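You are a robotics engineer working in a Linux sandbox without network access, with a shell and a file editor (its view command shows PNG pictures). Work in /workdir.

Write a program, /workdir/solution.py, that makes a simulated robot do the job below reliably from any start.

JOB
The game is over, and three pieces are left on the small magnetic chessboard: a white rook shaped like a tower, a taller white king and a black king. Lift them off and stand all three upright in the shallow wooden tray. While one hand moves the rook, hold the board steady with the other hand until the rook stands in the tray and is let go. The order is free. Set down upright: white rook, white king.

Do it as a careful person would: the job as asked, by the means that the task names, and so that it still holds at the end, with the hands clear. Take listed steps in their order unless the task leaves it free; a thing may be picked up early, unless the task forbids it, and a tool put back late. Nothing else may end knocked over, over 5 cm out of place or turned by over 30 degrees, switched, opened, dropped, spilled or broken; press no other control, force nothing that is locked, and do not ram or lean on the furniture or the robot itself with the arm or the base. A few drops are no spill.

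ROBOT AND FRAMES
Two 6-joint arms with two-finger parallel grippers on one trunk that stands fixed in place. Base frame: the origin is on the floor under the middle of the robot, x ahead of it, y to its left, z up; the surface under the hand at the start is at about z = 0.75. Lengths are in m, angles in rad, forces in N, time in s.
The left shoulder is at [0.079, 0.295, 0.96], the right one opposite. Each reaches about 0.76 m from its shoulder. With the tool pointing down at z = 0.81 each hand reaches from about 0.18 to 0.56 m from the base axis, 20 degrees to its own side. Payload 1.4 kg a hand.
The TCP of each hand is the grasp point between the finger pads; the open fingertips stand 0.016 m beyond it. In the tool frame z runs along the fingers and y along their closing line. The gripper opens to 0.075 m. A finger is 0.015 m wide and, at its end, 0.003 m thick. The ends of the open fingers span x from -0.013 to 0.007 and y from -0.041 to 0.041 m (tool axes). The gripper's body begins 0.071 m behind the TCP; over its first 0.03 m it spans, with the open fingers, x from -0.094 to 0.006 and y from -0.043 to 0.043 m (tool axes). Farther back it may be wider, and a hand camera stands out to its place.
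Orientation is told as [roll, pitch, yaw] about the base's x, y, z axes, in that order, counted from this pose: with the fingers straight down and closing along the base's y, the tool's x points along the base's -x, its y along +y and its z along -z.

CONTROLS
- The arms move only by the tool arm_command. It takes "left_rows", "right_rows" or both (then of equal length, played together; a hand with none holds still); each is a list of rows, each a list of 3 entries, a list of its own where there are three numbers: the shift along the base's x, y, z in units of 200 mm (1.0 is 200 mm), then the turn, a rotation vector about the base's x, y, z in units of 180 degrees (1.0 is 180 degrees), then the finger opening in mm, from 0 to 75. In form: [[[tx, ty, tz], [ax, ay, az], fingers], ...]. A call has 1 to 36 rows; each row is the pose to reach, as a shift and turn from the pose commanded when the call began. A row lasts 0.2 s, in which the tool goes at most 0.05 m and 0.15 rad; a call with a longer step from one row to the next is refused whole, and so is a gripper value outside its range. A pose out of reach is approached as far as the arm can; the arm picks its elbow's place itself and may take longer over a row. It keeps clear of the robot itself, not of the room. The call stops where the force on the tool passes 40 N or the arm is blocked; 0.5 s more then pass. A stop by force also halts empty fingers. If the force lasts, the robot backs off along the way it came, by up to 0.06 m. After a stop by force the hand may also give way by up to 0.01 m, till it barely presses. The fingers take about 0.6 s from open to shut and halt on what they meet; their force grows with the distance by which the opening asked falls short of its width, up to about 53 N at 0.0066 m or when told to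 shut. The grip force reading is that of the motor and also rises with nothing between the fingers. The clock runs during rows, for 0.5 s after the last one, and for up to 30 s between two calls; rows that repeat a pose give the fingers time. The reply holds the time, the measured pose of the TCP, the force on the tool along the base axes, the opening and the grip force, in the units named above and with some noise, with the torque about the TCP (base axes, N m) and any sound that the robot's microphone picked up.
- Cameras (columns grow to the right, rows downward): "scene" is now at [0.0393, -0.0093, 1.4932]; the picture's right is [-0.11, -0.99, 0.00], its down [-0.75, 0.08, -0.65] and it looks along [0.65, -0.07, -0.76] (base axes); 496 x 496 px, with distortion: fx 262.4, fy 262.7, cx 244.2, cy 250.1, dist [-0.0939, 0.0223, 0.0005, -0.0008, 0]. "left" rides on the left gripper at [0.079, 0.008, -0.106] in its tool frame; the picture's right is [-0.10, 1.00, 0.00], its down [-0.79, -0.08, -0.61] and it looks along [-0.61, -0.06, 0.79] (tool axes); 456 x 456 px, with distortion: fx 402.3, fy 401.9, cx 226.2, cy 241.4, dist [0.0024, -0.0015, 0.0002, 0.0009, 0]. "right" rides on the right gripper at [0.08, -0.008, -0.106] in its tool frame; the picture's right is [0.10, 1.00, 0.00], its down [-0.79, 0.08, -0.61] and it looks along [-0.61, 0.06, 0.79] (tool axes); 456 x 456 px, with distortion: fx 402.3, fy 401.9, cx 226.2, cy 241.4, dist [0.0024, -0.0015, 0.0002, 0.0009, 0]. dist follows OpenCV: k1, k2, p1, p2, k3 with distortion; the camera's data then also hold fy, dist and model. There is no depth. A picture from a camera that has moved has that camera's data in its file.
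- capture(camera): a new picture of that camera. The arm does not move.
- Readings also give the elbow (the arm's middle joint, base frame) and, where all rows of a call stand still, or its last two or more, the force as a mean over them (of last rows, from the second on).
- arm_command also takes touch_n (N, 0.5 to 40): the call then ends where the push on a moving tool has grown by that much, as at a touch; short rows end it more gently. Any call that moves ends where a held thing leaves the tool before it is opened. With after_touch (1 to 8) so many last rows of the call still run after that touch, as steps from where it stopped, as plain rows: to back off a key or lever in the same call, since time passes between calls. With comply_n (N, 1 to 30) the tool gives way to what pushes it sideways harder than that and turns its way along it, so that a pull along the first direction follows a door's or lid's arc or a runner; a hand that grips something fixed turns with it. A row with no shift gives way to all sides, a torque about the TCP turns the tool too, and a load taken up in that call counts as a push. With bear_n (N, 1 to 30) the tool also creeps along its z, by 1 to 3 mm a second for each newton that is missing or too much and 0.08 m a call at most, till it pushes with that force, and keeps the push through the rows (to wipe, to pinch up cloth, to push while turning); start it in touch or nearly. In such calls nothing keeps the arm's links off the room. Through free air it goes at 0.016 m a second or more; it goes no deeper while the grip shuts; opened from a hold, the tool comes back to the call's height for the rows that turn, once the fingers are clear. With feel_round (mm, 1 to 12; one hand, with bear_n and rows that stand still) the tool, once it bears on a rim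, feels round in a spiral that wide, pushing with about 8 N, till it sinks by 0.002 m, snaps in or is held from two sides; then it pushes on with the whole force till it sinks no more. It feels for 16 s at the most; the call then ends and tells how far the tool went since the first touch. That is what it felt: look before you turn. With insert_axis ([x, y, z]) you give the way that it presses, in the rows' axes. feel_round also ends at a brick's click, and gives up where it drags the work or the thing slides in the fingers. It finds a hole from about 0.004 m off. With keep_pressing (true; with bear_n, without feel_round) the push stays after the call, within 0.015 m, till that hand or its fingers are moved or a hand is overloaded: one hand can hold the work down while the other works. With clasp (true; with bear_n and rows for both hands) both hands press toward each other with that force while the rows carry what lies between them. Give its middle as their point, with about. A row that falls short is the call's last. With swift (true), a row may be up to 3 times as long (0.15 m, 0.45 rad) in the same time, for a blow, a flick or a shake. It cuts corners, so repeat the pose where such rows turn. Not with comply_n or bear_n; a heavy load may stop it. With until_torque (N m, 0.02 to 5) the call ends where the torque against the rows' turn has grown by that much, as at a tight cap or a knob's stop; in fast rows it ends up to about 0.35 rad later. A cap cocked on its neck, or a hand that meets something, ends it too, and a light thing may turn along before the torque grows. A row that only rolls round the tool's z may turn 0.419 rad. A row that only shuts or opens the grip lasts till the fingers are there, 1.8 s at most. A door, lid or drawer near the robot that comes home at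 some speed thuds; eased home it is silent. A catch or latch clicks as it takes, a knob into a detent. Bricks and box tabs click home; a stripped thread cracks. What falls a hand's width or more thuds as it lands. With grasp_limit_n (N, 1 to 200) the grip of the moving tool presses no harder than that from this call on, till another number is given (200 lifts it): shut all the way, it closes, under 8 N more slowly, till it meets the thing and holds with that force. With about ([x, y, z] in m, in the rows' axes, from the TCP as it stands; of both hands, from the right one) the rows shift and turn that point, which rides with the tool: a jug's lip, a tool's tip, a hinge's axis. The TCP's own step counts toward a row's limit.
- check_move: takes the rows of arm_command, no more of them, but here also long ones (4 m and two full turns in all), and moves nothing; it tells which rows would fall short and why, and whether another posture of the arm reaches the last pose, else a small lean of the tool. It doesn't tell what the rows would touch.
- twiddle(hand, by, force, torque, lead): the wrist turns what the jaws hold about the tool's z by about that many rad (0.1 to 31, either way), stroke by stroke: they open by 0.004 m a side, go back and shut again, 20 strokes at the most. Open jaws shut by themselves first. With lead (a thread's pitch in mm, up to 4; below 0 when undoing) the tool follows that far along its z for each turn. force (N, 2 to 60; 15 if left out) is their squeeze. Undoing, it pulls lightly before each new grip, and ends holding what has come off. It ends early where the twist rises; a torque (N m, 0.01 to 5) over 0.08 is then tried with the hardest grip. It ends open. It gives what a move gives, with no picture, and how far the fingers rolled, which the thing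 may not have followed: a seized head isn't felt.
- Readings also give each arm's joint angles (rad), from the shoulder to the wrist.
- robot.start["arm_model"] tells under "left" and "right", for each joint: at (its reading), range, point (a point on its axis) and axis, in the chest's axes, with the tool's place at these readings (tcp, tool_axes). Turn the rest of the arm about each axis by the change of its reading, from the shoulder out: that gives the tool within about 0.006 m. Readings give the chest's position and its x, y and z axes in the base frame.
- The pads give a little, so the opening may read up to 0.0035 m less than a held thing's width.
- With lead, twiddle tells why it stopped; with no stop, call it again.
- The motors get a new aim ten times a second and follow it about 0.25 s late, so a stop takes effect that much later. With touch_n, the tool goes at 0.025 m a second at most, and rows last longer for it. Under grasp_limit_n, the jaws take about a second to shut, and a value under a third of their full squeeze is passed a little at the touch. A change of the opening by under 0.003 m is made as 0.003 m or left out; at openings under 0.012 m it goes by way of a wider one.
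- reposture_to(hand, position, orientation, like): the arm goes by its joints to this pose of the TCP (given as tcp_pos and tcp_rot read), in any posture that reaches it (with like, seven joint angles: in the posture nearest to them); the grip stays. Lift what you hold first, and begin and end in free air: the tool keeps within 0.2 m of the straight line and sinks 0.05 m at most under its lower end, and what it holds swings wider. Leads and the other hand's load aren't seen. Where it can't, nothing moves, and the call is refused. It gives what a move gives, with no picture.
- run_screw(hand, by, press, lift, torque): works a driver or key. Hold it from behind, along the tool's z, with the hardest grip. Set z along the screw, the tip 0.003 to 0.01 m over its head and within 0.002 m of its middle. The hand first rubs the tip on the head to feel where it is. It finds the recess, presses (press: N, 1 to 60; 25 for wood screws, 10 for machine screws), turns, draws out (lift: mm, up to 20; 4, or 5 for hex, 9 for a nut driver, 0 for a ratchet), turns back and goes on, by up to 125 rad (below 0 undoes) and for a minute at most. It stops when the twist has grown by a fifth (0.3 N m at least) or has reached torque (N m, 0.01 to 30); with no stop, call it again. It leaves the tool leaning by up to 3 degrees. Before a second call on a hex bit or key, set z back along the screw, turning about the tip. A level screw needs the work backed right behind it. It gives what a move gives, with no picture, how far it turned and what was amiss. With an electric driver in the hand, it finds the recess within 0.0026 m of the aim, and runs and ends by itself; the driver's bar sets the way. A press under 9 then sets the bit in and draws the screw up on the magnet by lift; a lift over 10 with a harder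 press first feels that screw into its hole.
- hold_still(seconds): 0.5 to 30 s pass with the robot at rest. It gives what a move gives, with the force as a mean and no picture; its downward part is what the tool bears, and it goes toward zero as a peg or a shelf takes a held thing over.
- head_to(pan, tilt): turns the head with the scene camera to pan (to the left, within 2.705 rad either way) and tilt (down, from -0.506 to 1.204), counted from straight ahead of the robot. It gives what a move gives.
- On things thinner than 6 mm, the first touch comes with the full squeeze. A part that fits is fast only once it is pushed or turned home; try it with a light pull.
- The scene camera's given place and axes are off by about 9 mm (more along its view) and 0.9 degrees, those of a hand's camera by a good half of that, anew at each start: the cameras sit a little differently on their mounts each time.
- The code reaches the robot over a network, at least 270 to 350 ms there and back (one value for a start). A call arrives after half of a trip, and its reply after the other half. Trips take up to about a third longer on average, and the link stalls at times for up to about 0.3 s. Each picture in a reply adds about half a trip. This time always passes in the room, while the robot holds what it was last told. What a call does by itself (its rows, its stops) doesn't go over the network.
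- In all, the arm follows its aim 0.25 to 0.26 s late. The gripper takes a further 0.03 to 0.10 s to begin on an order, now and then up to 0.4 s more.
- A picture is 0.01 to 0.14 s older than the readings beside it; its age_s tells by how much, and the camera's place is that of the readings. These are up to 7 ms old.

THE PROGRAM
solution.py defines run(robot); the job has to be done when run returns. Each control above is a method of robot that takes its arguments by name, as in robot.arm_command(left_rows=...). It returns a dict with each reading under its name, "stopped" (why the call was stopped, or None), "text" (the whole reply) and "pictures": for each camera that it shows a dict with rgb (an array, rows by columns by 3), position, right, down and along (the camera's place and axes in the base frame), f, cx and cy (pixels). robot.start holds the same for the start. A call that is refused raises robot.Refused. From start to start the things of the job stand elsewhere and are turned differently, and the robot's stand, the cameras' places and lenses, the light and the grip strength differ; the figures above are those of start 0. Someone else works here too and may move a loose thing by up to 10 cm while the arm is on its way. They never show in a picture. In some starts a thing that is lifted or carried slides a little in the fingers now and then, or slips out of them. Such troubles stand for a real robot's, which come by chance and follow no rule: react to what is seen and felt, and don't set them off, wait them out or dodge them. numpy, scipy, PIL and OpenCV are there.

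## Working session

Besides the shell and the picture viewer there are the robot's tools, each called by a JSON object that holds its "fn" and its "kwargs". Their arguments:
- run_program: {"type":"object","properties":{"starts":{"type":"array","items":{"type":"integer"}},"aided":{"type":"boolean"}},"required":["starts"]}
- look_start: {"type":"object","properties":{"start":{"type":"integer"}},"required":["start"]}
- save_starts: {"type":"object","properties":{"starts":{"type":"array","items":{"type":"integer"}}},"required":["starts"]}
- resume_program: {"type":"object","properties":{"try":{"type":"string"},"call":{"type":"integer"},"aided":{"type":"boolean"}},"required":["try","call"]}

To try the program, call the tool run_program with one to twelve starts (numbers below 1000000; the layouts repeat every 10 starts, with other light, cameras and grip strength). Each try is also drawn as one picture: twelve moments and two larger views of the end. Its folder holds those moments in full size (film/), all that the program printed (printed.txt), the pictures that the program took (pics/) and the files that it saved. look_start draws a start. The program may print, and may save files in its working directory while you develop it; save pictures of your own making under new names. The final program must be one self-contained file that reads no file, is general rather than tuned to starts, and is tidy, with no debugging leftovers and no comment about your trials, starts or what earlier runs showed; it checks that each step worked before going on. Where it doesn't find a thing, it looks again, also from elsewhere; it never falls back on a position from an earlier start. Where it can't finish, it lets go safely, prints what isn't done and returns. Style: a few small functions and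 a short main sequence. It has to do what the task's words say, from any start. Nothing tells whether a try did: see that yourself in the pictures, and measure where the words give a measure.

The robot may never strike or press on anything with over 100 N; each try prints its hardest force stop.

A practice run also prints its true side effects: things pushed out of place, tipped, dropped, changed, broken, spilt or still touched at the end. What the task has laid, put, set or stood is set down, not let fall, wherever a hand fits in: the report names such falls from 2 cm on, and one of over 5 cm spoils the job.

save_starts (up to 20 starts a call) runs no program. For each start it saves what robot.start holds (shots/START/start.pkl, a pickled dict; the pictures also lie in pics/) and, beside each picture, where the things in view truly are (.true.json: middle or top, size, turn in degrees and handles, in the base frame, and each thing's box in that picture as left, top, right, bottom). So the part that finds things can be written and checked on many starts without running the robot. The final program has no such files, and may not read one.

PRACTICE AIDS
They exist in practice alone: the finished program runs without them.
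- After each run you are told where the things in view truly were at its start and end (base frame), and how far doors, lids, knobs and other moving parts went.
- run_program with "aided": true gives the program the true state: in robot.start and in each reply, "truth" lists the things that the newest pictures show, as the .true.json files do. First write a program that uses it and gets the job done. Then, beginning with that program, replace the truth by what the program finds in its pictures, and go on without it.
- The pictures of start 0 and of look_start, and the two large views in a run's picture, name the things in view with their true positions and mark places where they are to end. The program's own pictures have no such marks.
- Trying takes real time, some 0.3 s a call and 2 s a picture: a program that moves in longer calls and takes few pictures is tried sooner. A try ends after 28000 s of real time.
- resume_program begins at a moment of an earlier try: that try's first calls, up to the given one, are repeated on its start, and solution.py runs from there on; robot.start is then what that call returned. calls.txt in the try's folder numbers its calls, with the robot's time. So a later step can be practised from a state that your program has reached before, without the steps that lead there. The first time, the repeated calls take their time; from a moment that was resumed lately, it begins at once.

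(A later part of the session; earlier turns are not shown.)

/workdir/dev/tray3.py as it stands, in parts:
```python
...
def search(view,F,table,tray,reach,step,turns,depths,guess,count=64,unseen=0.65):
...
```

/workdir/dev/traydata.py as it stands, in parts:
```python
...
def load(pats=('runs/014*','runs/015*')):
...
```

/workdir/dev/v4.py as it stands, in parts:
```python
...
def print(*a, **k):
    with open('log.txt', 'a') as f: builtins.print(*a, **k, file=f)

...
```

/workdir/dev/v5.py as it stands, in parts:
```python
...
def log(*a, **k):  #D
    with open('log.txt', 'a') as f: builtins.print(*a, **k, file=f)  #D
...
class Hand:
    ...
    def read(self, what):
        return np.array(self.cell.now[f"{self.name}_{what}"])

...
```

```bash
cd /workdir && for s in 33 23; do echo == $s; awk '/pieces/{p=1} p' runs/015_start$s/log.txt | grep -vE "TRUTH (white|black)|gap|tray \[" | sed 's/\[fit[^]]*\]//g; s/crept.*//; s/ op .*//' | cut -c1-110 | head -48; done
```

```text
== 33
pieces {'white king': (1.04, [-7.6, -23.6]), 'black king': (0.27, [-7.6, -54.4]), 'white rook': (0.83, [-54.4,
  t=39.7 left move [ 322.4 -181.1 -145.2] miss [ 1.1 -1.5 -0. ] F [-3.9, 1.9, -1.0]
   sight left board dz 0.8 [ 0.  -0.6] moved [ 0.6 -0.7] -0.6 
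  t=43.6 left move [ 29.  -15.4 -20.8] miss [-2.1 -0.7 -5.8] F [-10.1, 2.8, -0.6]
   sight left board dz -0.3 [-0. -0.] moved [-0.8 -1.4] -0.1 
  t=46.1 left move [-2.8 -2.1 -5.4] miss [ 1.1 -1.2  5.8] F [1.7, -0.8, -0.8]
   sight left board dz -0.5 [-0.   0.1] moved [ 0.1 -0.4] -0.0 
  t=48.7 left move [ 1.3 -1.6  6.3] miss [ 0.4  0.7 -0.4] F [-10.7, 3.4, 0.8]
   sight left board dz 0.3 [ 0. -0.] moved [0.1 1.1] 0.1 
  t=52.5 left move [  0.4   1.8 -30.7] miss [-2.4  1.4 -2. ] F [12.1, -3.3, -0.9]
  press 4 moved [ 0.6  0.2 -2.2] [-6.06, 1.57, 3.18]
  press 8 moved [ 4.7 -1.5 -1.9] [5.73, -1.22, 8.08]
   TRUTH folding chessboard [674.  47. 755. -91.   0.]
   sight left board dz 2.9 [-0.3 -0.3] moved [ 7.  -2.7] -0.9 
   tip on board [-39.4  53.1   1.1] [ 5.  -1.5  8.5]
PICK white rook right 47.0
  t=62.4 right move [ 312.4  277.9 -139.8] miss [-1.2  0.9 -0.9] F [1.7, 0.7, 0.0]
   sight right board dz 1.5 [-0.1 -0.1] moved [ 7.6 -2.8] -1.1 
  t=66.1 right move [ 32.1  12.8 -22.4] miss [-0.3 -0.  -4.4] F [5.0, 2.6, 0.3]
   sight right board dz -0.2 [0.  0.1] moved [0.4 0.4] -0.1 
   piece 1.07 [1.2 0.4 0. ]
  t=69.7 right move [  0.    0.5 -34.2] miss [1.7 0.6 3.1] F [-1.9, -0.6, -0.8]
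  t=71.8 right move [1.7 0.6 3.1] miss [ 0.5 -0.6  1.6] F [-0.9, -0.2, 0.3]
  right grip 0 0.0059 32.2 [ 0.5 -0.9  0.2]
  t=77.7 right move [ 0.  0. 30.] miss [1.4 0.6 3.9] F [8.3, 4.8, -1.6]
PLACE white rook [28.  0.  0.]
  t=82.8 right move [-145.3   19.3    0.9] miss [0.6 0.8 2. ] F [-0.5, -1.5, -0.8]
  t=86.2 right move [26.6 17.8  1.9] miss [-0.4  0.1 -0.6] F [2.9, 1.5, -1.0]
  t=89.4 right move [  0.5   2.4 -22. ] miss [1.5 1.  1.8] F [-1.4, -2.1, -1.0]
  t=92.0 right move [  1.6   1.  -10.2] miss [-1.2  0.8 -0.7] F [-0.1, -0.2, -1.9]
  press 4 moved [-1.3  0.5 -1.8] [-0.96, -0.71, 3.78]
  press 0 moved [0.4 0.2 0.9] [2.15, 1.28, -1.03]
  right grip 18 0.018 0.2 [0.2 0.5 0.3]
  t=102.5 right move [ 0.  0. 35.] miss [-0.9  0.3 -0.9] F [2.1, 1.0, -1.8]
   stands white rook 0.96 [28.6 -0.6  0. ]
   sight left board dz -0.2 [-0. -0.] moved [0.8 1.2] -0.1 
   tip on board [-39.2  51.4   1.2] [ 2.2 -0.6  7.2]
  press 0 moved [ 1.2 -0.6  3.4] [5.79, -1.04, -0.31]
  t=109.1 left move [ 0.  0. 30.] miss [ 3.5 -1.   4. ] F [-9.4, 1.9, -0.6]
  t=114.3 left move [-355.1  199.7  163.5] miss [ 2.2  0.9 -1.4] F [-2.7, 0.2, -1.0]
PICK black king right 55.0
  t=118.0 right move [137.3 -52.5  24.5] miss [ 1.4 -0.9  0.4] F [-6.0, -1.6, -1.2]
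   sight right board dz 2.2 [-0.1 -0. ] moved [ 3.4 -0.5] -0.2 
  t=122.3 right move [ 32.   11.  -21.8] miss [-0.7 -0.9 -1.3] F [4.6, 2.7, -0.1]
   sight right board dz -0.2 [-0.1  0. ] moved [0.8 1. ] 0.0 
   piece 0.26 [0. 0. 0.]
  t=125.9 right move [  0.2   0.1 -31. ] miss [ 1.7 -0.8  2.9] F [-5.5, -2.1, 0.2]
  t=128.0 right move [ 1.7 -0.8  2.9] miss [ -3.    0.4 -10. ] F [2.6, 1.1, 0.4]
== 23
pieces {'white king': (1.07, [-7.6, -23.2]), 'black king': (0.27, [-8.0, -54.4]), 'white rook': (0.77, [-54.4,
  t=39.7 left move [ 320.4 -180.4 -144.9] miss [ 0.8 -0.6  0.4] F [0.1, 0.2, 0.6]
   sight left board dz 0.2 [-0.1 -0.7] moved [ 0.9 -1.1] -0.6 
  t=43.7 left move [ 29.  -14.8 -19.8] miss [ 0.9 -1.   1.7] F [-12.3, 4.4, 0.0]
   sight left board dz -0.4 [0. 0.] moved [-0.5 -1.2] -0.0 
  t=47.4 left move [  0.4  -2.2 -27.9] miss [-0.8 -0.6 -1. ] F [0.7, 0.3, 0.1]
  press 4 moved [ 1.   0.2 -1.5] [1.79, -0.05, 3.89]
  press 8 moved [ 2.1 -0.5 -2.1] [1.1, 0.07, 8.36]
   TRUTH folding chessboard [670.  48. 755. -90.   0.]
   sight left board dz 2.9 [-0.2 -0.2] moved [ 3.1 -1. ] -0.2 
   tip on board [-39.   55.    0.4] [ 1.  -0.1  8.1]
PICK white rook right 47.0
  t=57.5 right move [ 310.9  277.4 -137.9] miss [0.3 1.1 2.2] F [-2.8, -0.9, -1.6]
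   sight right board dz 1.3 [ 0.  -0.1] moved [ 4.2 -1.5] -0.4 
  t=61.6 right move [ 30.9  13.5 -19.1] miss [0.1 0.9 1.4] F [-9.4, -5.1, 0.6]
   sight right board dz -0.3 [-0.  0.] moved [ 0.9 -0.9] -0.1 
   piece 1.08 [0.4 0.4 0. ]
  t=65.0 right move [  1.    0.1 -28.3] miss [ 1.4 -0.1  2. ] F [12.0, 4.6, -1.9]
  right grip 0 0.0061 18.3 [-0.6 -0.5 -1. ]
  t=71.7 right move [ 0.  0. 30.] miss [ 1.9 -0.5  5. ] F [-9.7, -4.6, 0.0]
   TRUTH folding chessboard [672.  48. 755. -90.   0.]
PLACE white rook [28.  0.  0.]
  t=76.9 right move [-138.4   16.2    2. ] miss [-1.9  1.4 -1.4] F [-5.0, -2.2, 0.1]
  t=80.2 right move [20.2 20.2 -1.1] miss [-0.1  0.6 -0.7] F [-1.4, -1.7, 0.0]
  t=83.5 right move [ -0.1   1.3 -22.1] miss [0.9 0.5 0.2] F [1.6, 1.1, -0.8]
  t=86.2 right move [  0.9   0.5 -11.8] miss [-0.8  1.1 -1.2] F [2.5, 2.6, -1.5]
  press 4 moved [-2.3 -0.2 -3.2] [-0.79, -0.96, 3.61]
  press 4 moved [ 0.4  0.4 -0.4] [-1.38, -1.16, 4.53]
  press 0 moved [0.6 0.  1.2] [-2.08, -1.64, 0.03]
  right grip 18 0.0181 0.1 [0.1 0.  0. ]
  t=99.0 right move [ 0.  0. 35.] miss [ 0.4 -0.1  0.9] F [-0.5, -0.9, -0.9]
   stands white rook 0.88 [28.   0.6  0. ]
   sight left board dz -0.1 [ 0. -0.] moved [1.9 0. ] 0.5 
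   tip on board [-38.8  55.6   0.6] [-1.7  0.7  7.6]
  press 0 moved [ 1.9 -1.5  3.2] [6.78, -1.32, 0.07]
  t=105.6 left move [ 0.  0. 30.] miss [ 2.4 -0.4  2.9] F [5.8, -0.2, -0.6]
  t=110.9 left move [-352.7  197.8  162.9] miss [ 2.9  0.7 -1.6] F [-3.6, -0.3, -0.6]
PICK black king right 55.0
  t=114.4 right move [138.6 -49.1  27.3] miss [ 0.4 -2.8 -1.3] F [3.1, 1.1, -1.1]
   sight right board dz 1.8 [-0.1  0. ] moved [ 3.4 -1.1] 0.3 
  t=118.9 right move [ 31.3   8.5 -23.1] miss [-0.8 -0.3 -3.4] F [-9.2, -3.0, 0.2]
   sight right board dz -0.7 [-0.1  0. ] moved [0.8 0.6] 0.1 
   piece 0.24 [0. 0. 0.]
  t=122.7 right move [  0.    0.3 -32.7] miss [-1.5  0.1 -1.8] F [-11.1, -4.8, 1.9]
  right grip 0 0.0036 15.0 [-0.2  0.2 -0.4]
  t=128.9 right move [ 0.  0. 30.] miss [ 0.9 -0.8  4.2] F [-9.0, -4.6, 0.6]
PLACE black king [0. 0. 0.]
  t=135.9 right move [-210.2   -0.3    1.5] miss [-0.3  0.8 -0.6] F [0.5, -0.9, -2.9]
```

```bash
cd /workdir && for r in runs/01[45]*; do echo -n "${r##*start}: "; grep -B4 -m1 "tip on board" $r/log.txt >/dev/null && awk '/press/&&n<2{n++; s=s $0} /sight/&&n==2&&!d{d=1; s=s $0} END{print s}' $r/log.txt | sed 's/\[fit[^]]*\]//g; s/crept.*//; s/  */ /g; s/sight left board//' ; echo -n; done; grep -c . /dev/null; cat > dev/t38.py <<'EOF'
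import pickle,glob,numpy as np
np.set_printoptions(precision=1,suppress=True,linewidth=170)
M=[m for f in glob.glob('runs/01[45]*/moves.pkl') for m in pickle.load(open(f,'rb'))]
dq=np.array([m['q']-m['q0'] for m in M]); e=np.array([m['got']-m['q'] for m in M]); L=np.array([m['lead'] for m in M]); way=np.array([np.linalg.norm(m['way'][:3]) for m in M]); miss=np.array([m['miss'][:3] for m in M])
for j in range(6):
    s=''
    for lo,hi in ((0,.0015),(.0015,.005),(.005,.01),(.01,.02),(.02,.04),(.04,.08),(.08,.2),(.2,9)):
        k=(abs(dq[:,j])>=lo)&(abs(dq[:,j])<hi); x=(e[k,j]*np.sign(dq[k,j]))*1000
        s+=f' | {k.sum():3d} {x.mean():4.1f}±{x.std():3.1f}' if k.sum() else ' |     '
    print(j,s)
for lo,hi in ((0,.01),(.01,.02),(.02,.05),(.05,9)):
    k=(way>=lo)&(way<hi); print(lo,k.sum(),np.percentile(np.linalg.norm(miss[k],axis=1),[50,90,99,100])*1000, miss[k].std(0)*1000)
EOF
python dev/t38.py
```

```text
0:  press 4 moved [-0.4 2. -1.8] [-4.1, 0.63, 4.66] press 8 moved [ 0.6 0.6 -1. ] [-0.08, -0.06, 8.51]  dz 1.8 [-0.3 -0.2] moved [1. 2.4] 0.0 
1:  press 4 moved [ 0.2 0.1 -1.2] [-5.82, 0.27, 3.72] press 8 moved [ 2.4 -0.8 -1.7] [-4.49, 0.6, 8.01]  dz 2.7 [-0.3 -0.3] moved [2.8 0.3] -0.5 
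22:  press 4 moved [-0.4 0.6 -1.5] [-4.82, 1.23, 4.69] press 8 moved [ 0.4 0.6 -1.4] [-3.94, 1.47, 9.09]  dz 2.8 [-0.2 -0.2] moved [1.3 1.2] -0.1 
23:  press 4 moved [ 1. 0.2 -1.5] [1.79, -0.05, 3.89] press 8 moved [ 2.1 -0.5 -2.1] [1.1, 0.07, 8.36]  dz 2.9 [-0.2 -0.2] moved [ 3.1 -1. ] -0.2 
24:  press 4 moved [-0.1 0.9 -0.8] [0.83, 0.52, 3.76] press 8 moved [ 0.5 0.8 -1.2] [-2.0, 1.08, 8.78]  dz 1.2 [-0.4 -0.1] moved [0.5 1.2] 0.0 
25:  press 4 moved [-0.1 0.1 -1. ] [-0.77, 0.11, 3.66] press 8 moved [-0.1 0.1 -1.3] [-1.87, 1.09, 8.99]  dz 2.1 [-0.2 -0.2] moved [1.2 0.7] -0.2 
26:  press 4 moved [-0.3 -0.1 -1.2] [0.1, 0.14, 4.4] press 8 moved [ 0.2 0.3 -0.9] [-0.49, 0.2, 7.93]  dz 1.7 [-0.3 -0.2] moved [-0. 1.1] -0.1 
27: 28:  press 4 moved [-0.7 -0.5 -1.6] [0.75, 0.03, 4.19] press 8 moved [-0.1 0.6 -1.4] [-1.64, 0.13, 8.49]  dz 2.4 [-0.2 -0.3] moved [-0.4 0.6] 0.0 
29:  press 4 moved [-0.2 1. -1.7] [1.52, -0.54, 4.33] press 8 moved [ 1.5 -0. -1.3] [-4.19, 1.21, 8.57]  dz 2.4 [-0.2 -0.2] moved [1.5 0.2] -0.1 
30:  press 4 moved [-0.2 1.1 -1. ] [0.34, 0.01, 4.47] press 8 moved [ 0.7 -0.1 -1.2] [0.07, 0.13, 8.5]  dz 1.2 [-0.4 -0.3] moved [0.4 1.2] -0.1 
31:  press 4 moved [ 0.2 0.2 -1.4] [-0.9, 0.54, 3.99] press 8 moved [ 0.3 0.8 -1.7] [-0.74, 0.6, 8.42]  dz 3.1 [-0.3 -0.3] moved [0. 0.5] -0.1 
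33:  press 4 moved [ 0.6 0.2 -2.2] [-6.06, 1.57, 3.18] press 8 moved [ 4.7 -1.5 -1.9] [5.73, -1.22, 8.08]  dz 2.9 [-0.3 -0.3] moved [ 7. -2.7] -0.9 
41:  press 4 moved [ 0.3 0. -1.6] [4.62, -0.52, 3.56] press 8 moved [ 0.6 0.4 -1.9] [-7.6, 0.82, 8.48]  dz 2.8 [-0.3 -0.3] moved [2.1 0.3] -0.4 
0
0  | 209 -0.1±1.3 | 109 -0.8±1.5 |  39 -0.9±1.9 |  24 -1.0±1.7 |  14 -1.6±1.1 |   4 -1.8±1.7 |  42 -1.5±2.5 | 269 -2.1±2.5
1  |   5 -2.3±2.5 |   7  1.4±9.2 |   6  0.6±4.3 |  12  1.3±11.6 |  87 -1.1±3.5 | 162 -1.1±4.3 | 122  1.1±4.1 | 309  3.1±5.1
2  |  12  3.7±6.6 |  26  0.7±8.5 |  34  1.3±4.8 |  55  0.5±7.5 | 119  0.9±8.1 |  74 -0.3±8.0 |  72  0.8±11.6 | 318  2.1±6.9
3  |   7  2.5±7.5 |   9 -3.2±3.2 |   4  4.1±5.1 |  20  0.1±7.0 |  54 -0.2±5.7 | 152  0.0±6.5 | 179 -0.3±5.7 | 285  2.1±6.7
4  | 217 -0.1±1.9 | 184 -0.0±2.4 | 126 -0.1±2.8 |  73 -0.4±3.0 |  44 -2.4±5.2 |  22 -1.6±2.3 |  32 -1.4±6.9 |  12  0.6±2.9
5  | 220  0.1±1.4 | 136  0.7±2.0 |  86  0.1±2.6 | 113 -0.1±2.6 |  59 -1.0±3.1 |  26 -0.8±2.7 |      |  70 -0.7±2.7
0 28 [ 2.3  5.5  9.4 10.5] [1.4 0.7 3.2]
0.01 61 [1.7 3.6 4.8 5.2] [1.1 0.9 1.6]
0.02 305 [ 1.9  3.9  6.2 34.1] [1.7 0.9 2.5]
0.05 316 [ 2.1  3.6  6.4 26.6] [1.6 1.3 2.2]
```

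```bash
cd /workdir && python - <<'EOF'
import re,glob,numpy as np
for f in sorted(glob.glob('runs/01[45]*/log.txt')):
    L=open(f).read().split('\n')
    for i,l in enumerate(L):
        m=re.search(r'miss \[([^\]]*)\]',l)
        if m and np.linalg.norm(np.array(m[1].split(),float))>7 or (m and re.search(r'op [\d.]+ \S',l)):
            print(f[9:16],l[:260]); print('      prev',[x[:100] for x in L[i-2:i]])
EOF
grep -n -A14 "PICK white rook right 30" runs/015_start24/log.txt | sed 's/\[fit[^]]*\]//g' | cut -c1-130 | sed -n 1,16p;  grep -n -B12 -A3 -m1 "TRUTH white king .* 758" runs/015_start24/log.txt | sed 's/\[fit[^]]*\]//g' | cut -c1-130
```

```text
start24   t=211.5 left move [ 0.  0. 30.] miss [-19.4   7.5 -27. ] F [6.2, -1.6, -1.6] op 0.0
      prev ['   tip on board [-38.5  56.1   2.4] [ 0.4 -1.  -0.2]', '  press 0 moved [14.4 -6.7 20.5] [1.65, 0.26, -2.09]']
start24   t=216.7 left move [-249.1  205.1  114.9] miss [-11.1   8.2 -22.7] F [-2.5, -0.4, -0.9] op 0.0
      prev ['  press 0 moved [14.4 -6.7 20.5] [1.65, 0.26, -2.09]', '  t=211.5 left move [ 0.  0. 30.] miss [-19.4   7.5 -27. ] F [6.2, -1.6, -1.6] op 0.0']
start24   t=234.7 left move [ 190.2 -229.1 -156.7] miss [ -7.4   3.9 -12.5] F [-2.5, 0.8, -1.0] op 0.0
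      prev ['scene 0.011 0.95 (array([542.,  58.]), np.float64(-2.0))', 'scene 0.004 0.86 (array([ 414., -228.]), np.float64(-8.0))']
start24   t=239.5 left move [-208.2  241.5  124.1] miss [ -5.1   4.5 -11. ] F [-4.7, -0.9, -1.9] op 0.0
      prev ['  t=234.7 left move [ 190.2 -229.1 -156.7] miss [ -7.4   3.9 -12.5] F [-2.5, 0.8, -1.0] op 0.0', '[fit 65/92][recount] 1 -1[fit 90/104]   sight left board dz -2.7 [0.5 0.5] moved [14.4 -7. ] 1.4 cre']
start33   t=128.0 right move [ 1.7 -0.8  2.9] miss [ -3.    0.4 -10. ] F [2.6, 1.1, 0.4] op 0.0211
      prev ['   piece 0.26 [0. 0. 0.]', '  t=125.9 right move [  0.2   0.1 -31. ] miss [ 1.7 -0.8  2.9] F [-5.5, -2.1, 0.2] op 0.0211']
29:PICK white rook right 30.0
30-  t=54.6 right move [ 167.8  273.4 -137.7] miss [-0.9  0.7  1.2] F [0.5, 1.0, -0.5] op 0.0213
31-   TRUTH white king [544.  26. 773. -90.   0.]
32-   sight right board dz 0.6 [ 0.1 -0.1] moved [-3.   1.8] -0.0 crept 0.4
33-  t=58.0 right move [ 21.   19.2 -19.4] miss [-1.3 -0.5 -0.6] F [1.3, 1.0, -0.9] op 0.0213
34-   TRUTH folding chessboard [518.  49. 755. -90.   0.]
35-   sight right board dz 0.0 [-0.   0.1] moved [ 1.4 -1.5] -0.0 crept 0.7
36-   piece 1.05 [0.6 0.6 0. ]
37-  t=61.7 right move [  0.2  -2.  -30.6] miss [1.7 1.1 0.6] F [-0.5, 0.2, -0.1] op 0.0213
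38-   TRUTH black king [544.  -5. 773. -90.   0.]
39-  right grip 0 0.0059 21.8 [ 0.7 -0.4  0.7]
40-  t=68.1 right move [ 0.  0. 30.] miss [-0.2 -0.7  1.7] F [4.2, 3.2, 0.3] op 0.0059
41-   TRUTH white rook [497.  -5. 798. -99.   1.]
42-   TRUTH black king [542.  -7. 773. -91.   0.]
43-   TRUTH white king [543.  24. 773. -91.   0.]
--
174-   TRUTH white king [ 424. -248.  797.  -78.   84.]
175-[tray [10 24  0 11]/57]   sight right tray dz 0.1 [0. 0.] moved [-5.1 -0.8] -2.3 crept 0.7
176-  t=302.3 right move [24.6  0.9 -0.5] miss [ 0.4 -0.6  2. ] F [0.7, -0.6, -0.2] op 0.0035
177-   TRUTH white king [ 447. -246.  794.  -80.   84.]
178-[tray [17 21  0  3]/56]   sight right tray dz -0.0 [0. 0.] moved [ 0.4 -1.2] 0.1 crept 0.3
179-  t=305.6 right move [  0.8  -1.7 -20. ] miss [0.4 0.5 0.8] F [0.5, -0.3, -1.9] op 0.0035
180-  t=308.2 right move [  0.4   0.5 -11.2] miss [1.2 0.7 0.9] F [-0.4, 0.6, -1.3] op 0.0035
181-   TRUTH white king [ 447. -248.  761.  -80.   84.]
182-  press 4 moved [-0.4  0.3 -0.8] [-0.59, 0.18, 3.66]
183-  press 0 moved [0.7 0.2 0.5] [-1.25, 0.06, -0.76]
184-  right grip 18 0.0175 0.1 [0.1 0.1 0. ]
185-  t=319.0 right move [ 0.  0. 35.] miss [-1.8  0.  -2.3] F [0.2, 0.4, 1.0] op 0.0175
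186:   TRUTH white king [ 445. -249.  758.  -98.  102.]
187-[tray [22 20  0  3]/54]   sight right tray dz 0.0 [0. 0.] moved [ 0.3 -0.1] 0.2 crept 0.3
188-   stands white rook 0.51 [16.  -4.8  0. ]
189-   sight left board dz 0.2 [-0.   0.1] moved [ 1.  -0.8] -0.1 crept 0.3
```

```bash
cd /workdir && python - <<'EOF'
import re,glob,numpy as np
for f in sorted(glob.glob('runs/01[45]*/log.txt')):
    t={}
    for l in open(f):
        m=re.search(r'TRUTH (white rook|white king|black king) \[([^\]]*)\]',l)
        if m: t.setdefault(m[1],[]).append(int(float(m[2].split()[-1])))
    print(f[9:16],{k:max(v) for k,v in t.items()},[x for x in re.findall(r'grip 0 ([\d.]+)',open(f).read())], re.findall(r'stands \w+ \w+ ([\d.]+)',open(f).read()))
EOF
grep -A22 "PICK black king" runs/015_start31/log.txt | sed 's/\[fit[^]]*\]//g' | cut -c1-130
```

```text
start0/ {'white rook': 1, 'black king': 1, 'white king': 1} ['0.0061', '0.0035', '0.0035'] ['0.88', '1.0', '0.85', '0.87', '1.0', '0.92']
start1/ {'white rook': 3, 'black king': 1, 'white king': 1} ['0.006', '0.0036', '0.0032'] ['0.86', '0.99', '0.87', '0.5', '0.96', '0.41']
start22 {'white rook': 1, 'black king': 4, 'white king': 0} ['0.0059', '0.0035', '0.0035', '0.0035', '0.0035', '0.0035'] ['0.8', '0.73', '0.77', '0.67']
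start23 {'white rook': 1, 'black king': 3, 'white king': 1} ['0.0061', '0.0036', '0.0034'] ['0.88', '0.97', '0.77', '0.36', '1.0', '0.85']
start24 {'white rook': 3, 'black king': 1, 'white king': 102} ['0.0059', '0.0035', '0.0035', '0.0035', '0.0062', '0.0062', '0.0059', '0.0059'] ['0.51', '1.0', '0.53', '1.0']
start25 {'white rook': 1, 'white king': 1, 'black king': 1} ['0.006', '0.0036', '0.0034'] ['0.8', '0.99', '0.75', '0.85', '0.95', '0.74']
start26 {'white rook': 1, 'black king': 0, 'white king': 0} ['0.006', '0.0035', '0.0035'] ['0.76', '1.0', '0.77', '0.48', '0.98', '0.4']
start27 {} [] []
start28 {'white rook': 1, 'black king': 1, 'white king': 1} ['0.0059', '0.0035', '0.0035'] ['0.64', '1.0', '0.83', '0.42', '0.98', '0.79']
start29 {'white rook': 1, 'black king': 1, 'white king': 1} ['0.006', '0.0036', '0.0036'] ['0.95', '0.98', '0.89', '0.92', '1.0', '0.9']
start30 {'white rook': 1, 'black king': 1, 'white king': 0} ['0.0059', '0.0035', '0.0035'] ['0.42', '1.0', '0.81', '0.41', '0.95', '0.65']
start31 {'white rook': 4, 'black king': 2, 'white king': 1} ['0.0059', '0.0036', '0.0033'] ['0.76', '0.99', '0.82', '0.4', '0.95', '0.55']
start33 {'white rook': 0, 'black king': 4, 'white king': 1} ['0.0059', '0.0035', '0.0035'] ['0.96', '0.97', '0.79', '0.76', '0.99', '0.85']
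start41 {'white rook': 5, 'black king': 1, 'white king': 1} ['0.0061', '0.0036', '0.0034'] ['0.93', '0.85']
PICK black king left 47.0
  t=124.7 left move [ 353.4 -195.5 -136.2] miss [ 0.3 -0.6  0.7] F [-2.5, 0.6, 0.9] op 0.0211
   sight left board dz -4.1 [0.6 0.5] moved [-0.5 -1.2] 0.3 crept 0.2
  t=128.2 left move [ 28.5 -11.1 -15.3] miss [ 0.  -1.4 -3.4] F [-10.4, 3.8, 0.1] op 0.0211
   sight left board dz -0.3 [ 0.  -0.1] moved [ 0.3 -0.5] -0.0 crept 0.6
   piece 0.44 [ 0.8 -0.4  0. ]
  t=131.7 left move [  0.3  -1.8 -33.1] miss [ 0.4 -0.5  3.2] F [4.3, -1.8, -1.4] op 0.0211
  t=133.7 left move [ 0.4 -0.5  3.2] miss [0.2 0.2 2.4] F [-3.3, 0.7, -0.3] op 0.0211
  left grip 0 0.0036 19.2 [ 0.3 -0.2  1.1]
  t=139.6 left move [ 0.  0. 30.] miss [-0.7  0.4 -1.2] F [-2.3, 0.1, -0.6] op 0.0036
   TRUTH folding chessboard [669. 152. 755. -91.   0.]
   TRUTH black king [696.  95. 804. -91.   1.]
   TRUTH white king [695. 128. 773. -91.   0.]
   gap 4.3
   gap 6.0
   gap 5.9
   gap 6.0
PLACE black king [0. 0. 0.]
  t=146.0 left move [-216.1 -114.9   -4.2] miss [ 0.4 -1.2  2. ] F [0.6, -1.2, -0.5] op 0.0036
   TRUTH black king [ 475.  -24.  799. -147.    2.]
[tray [23 19 21 16]/96]   sight left tray dz 0.8 [0. 0.] moved [-3. -9.] -0.6 crept 0.6
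  t=149.3 left move [  5.3 -39.1   1.2] miss [-1.3 -0.7 -0.2] F [-4.6, 3.4, 0.2] op 0.0036
   TRUTH black king [ 482.  -62.  800. -148.    2.]
```

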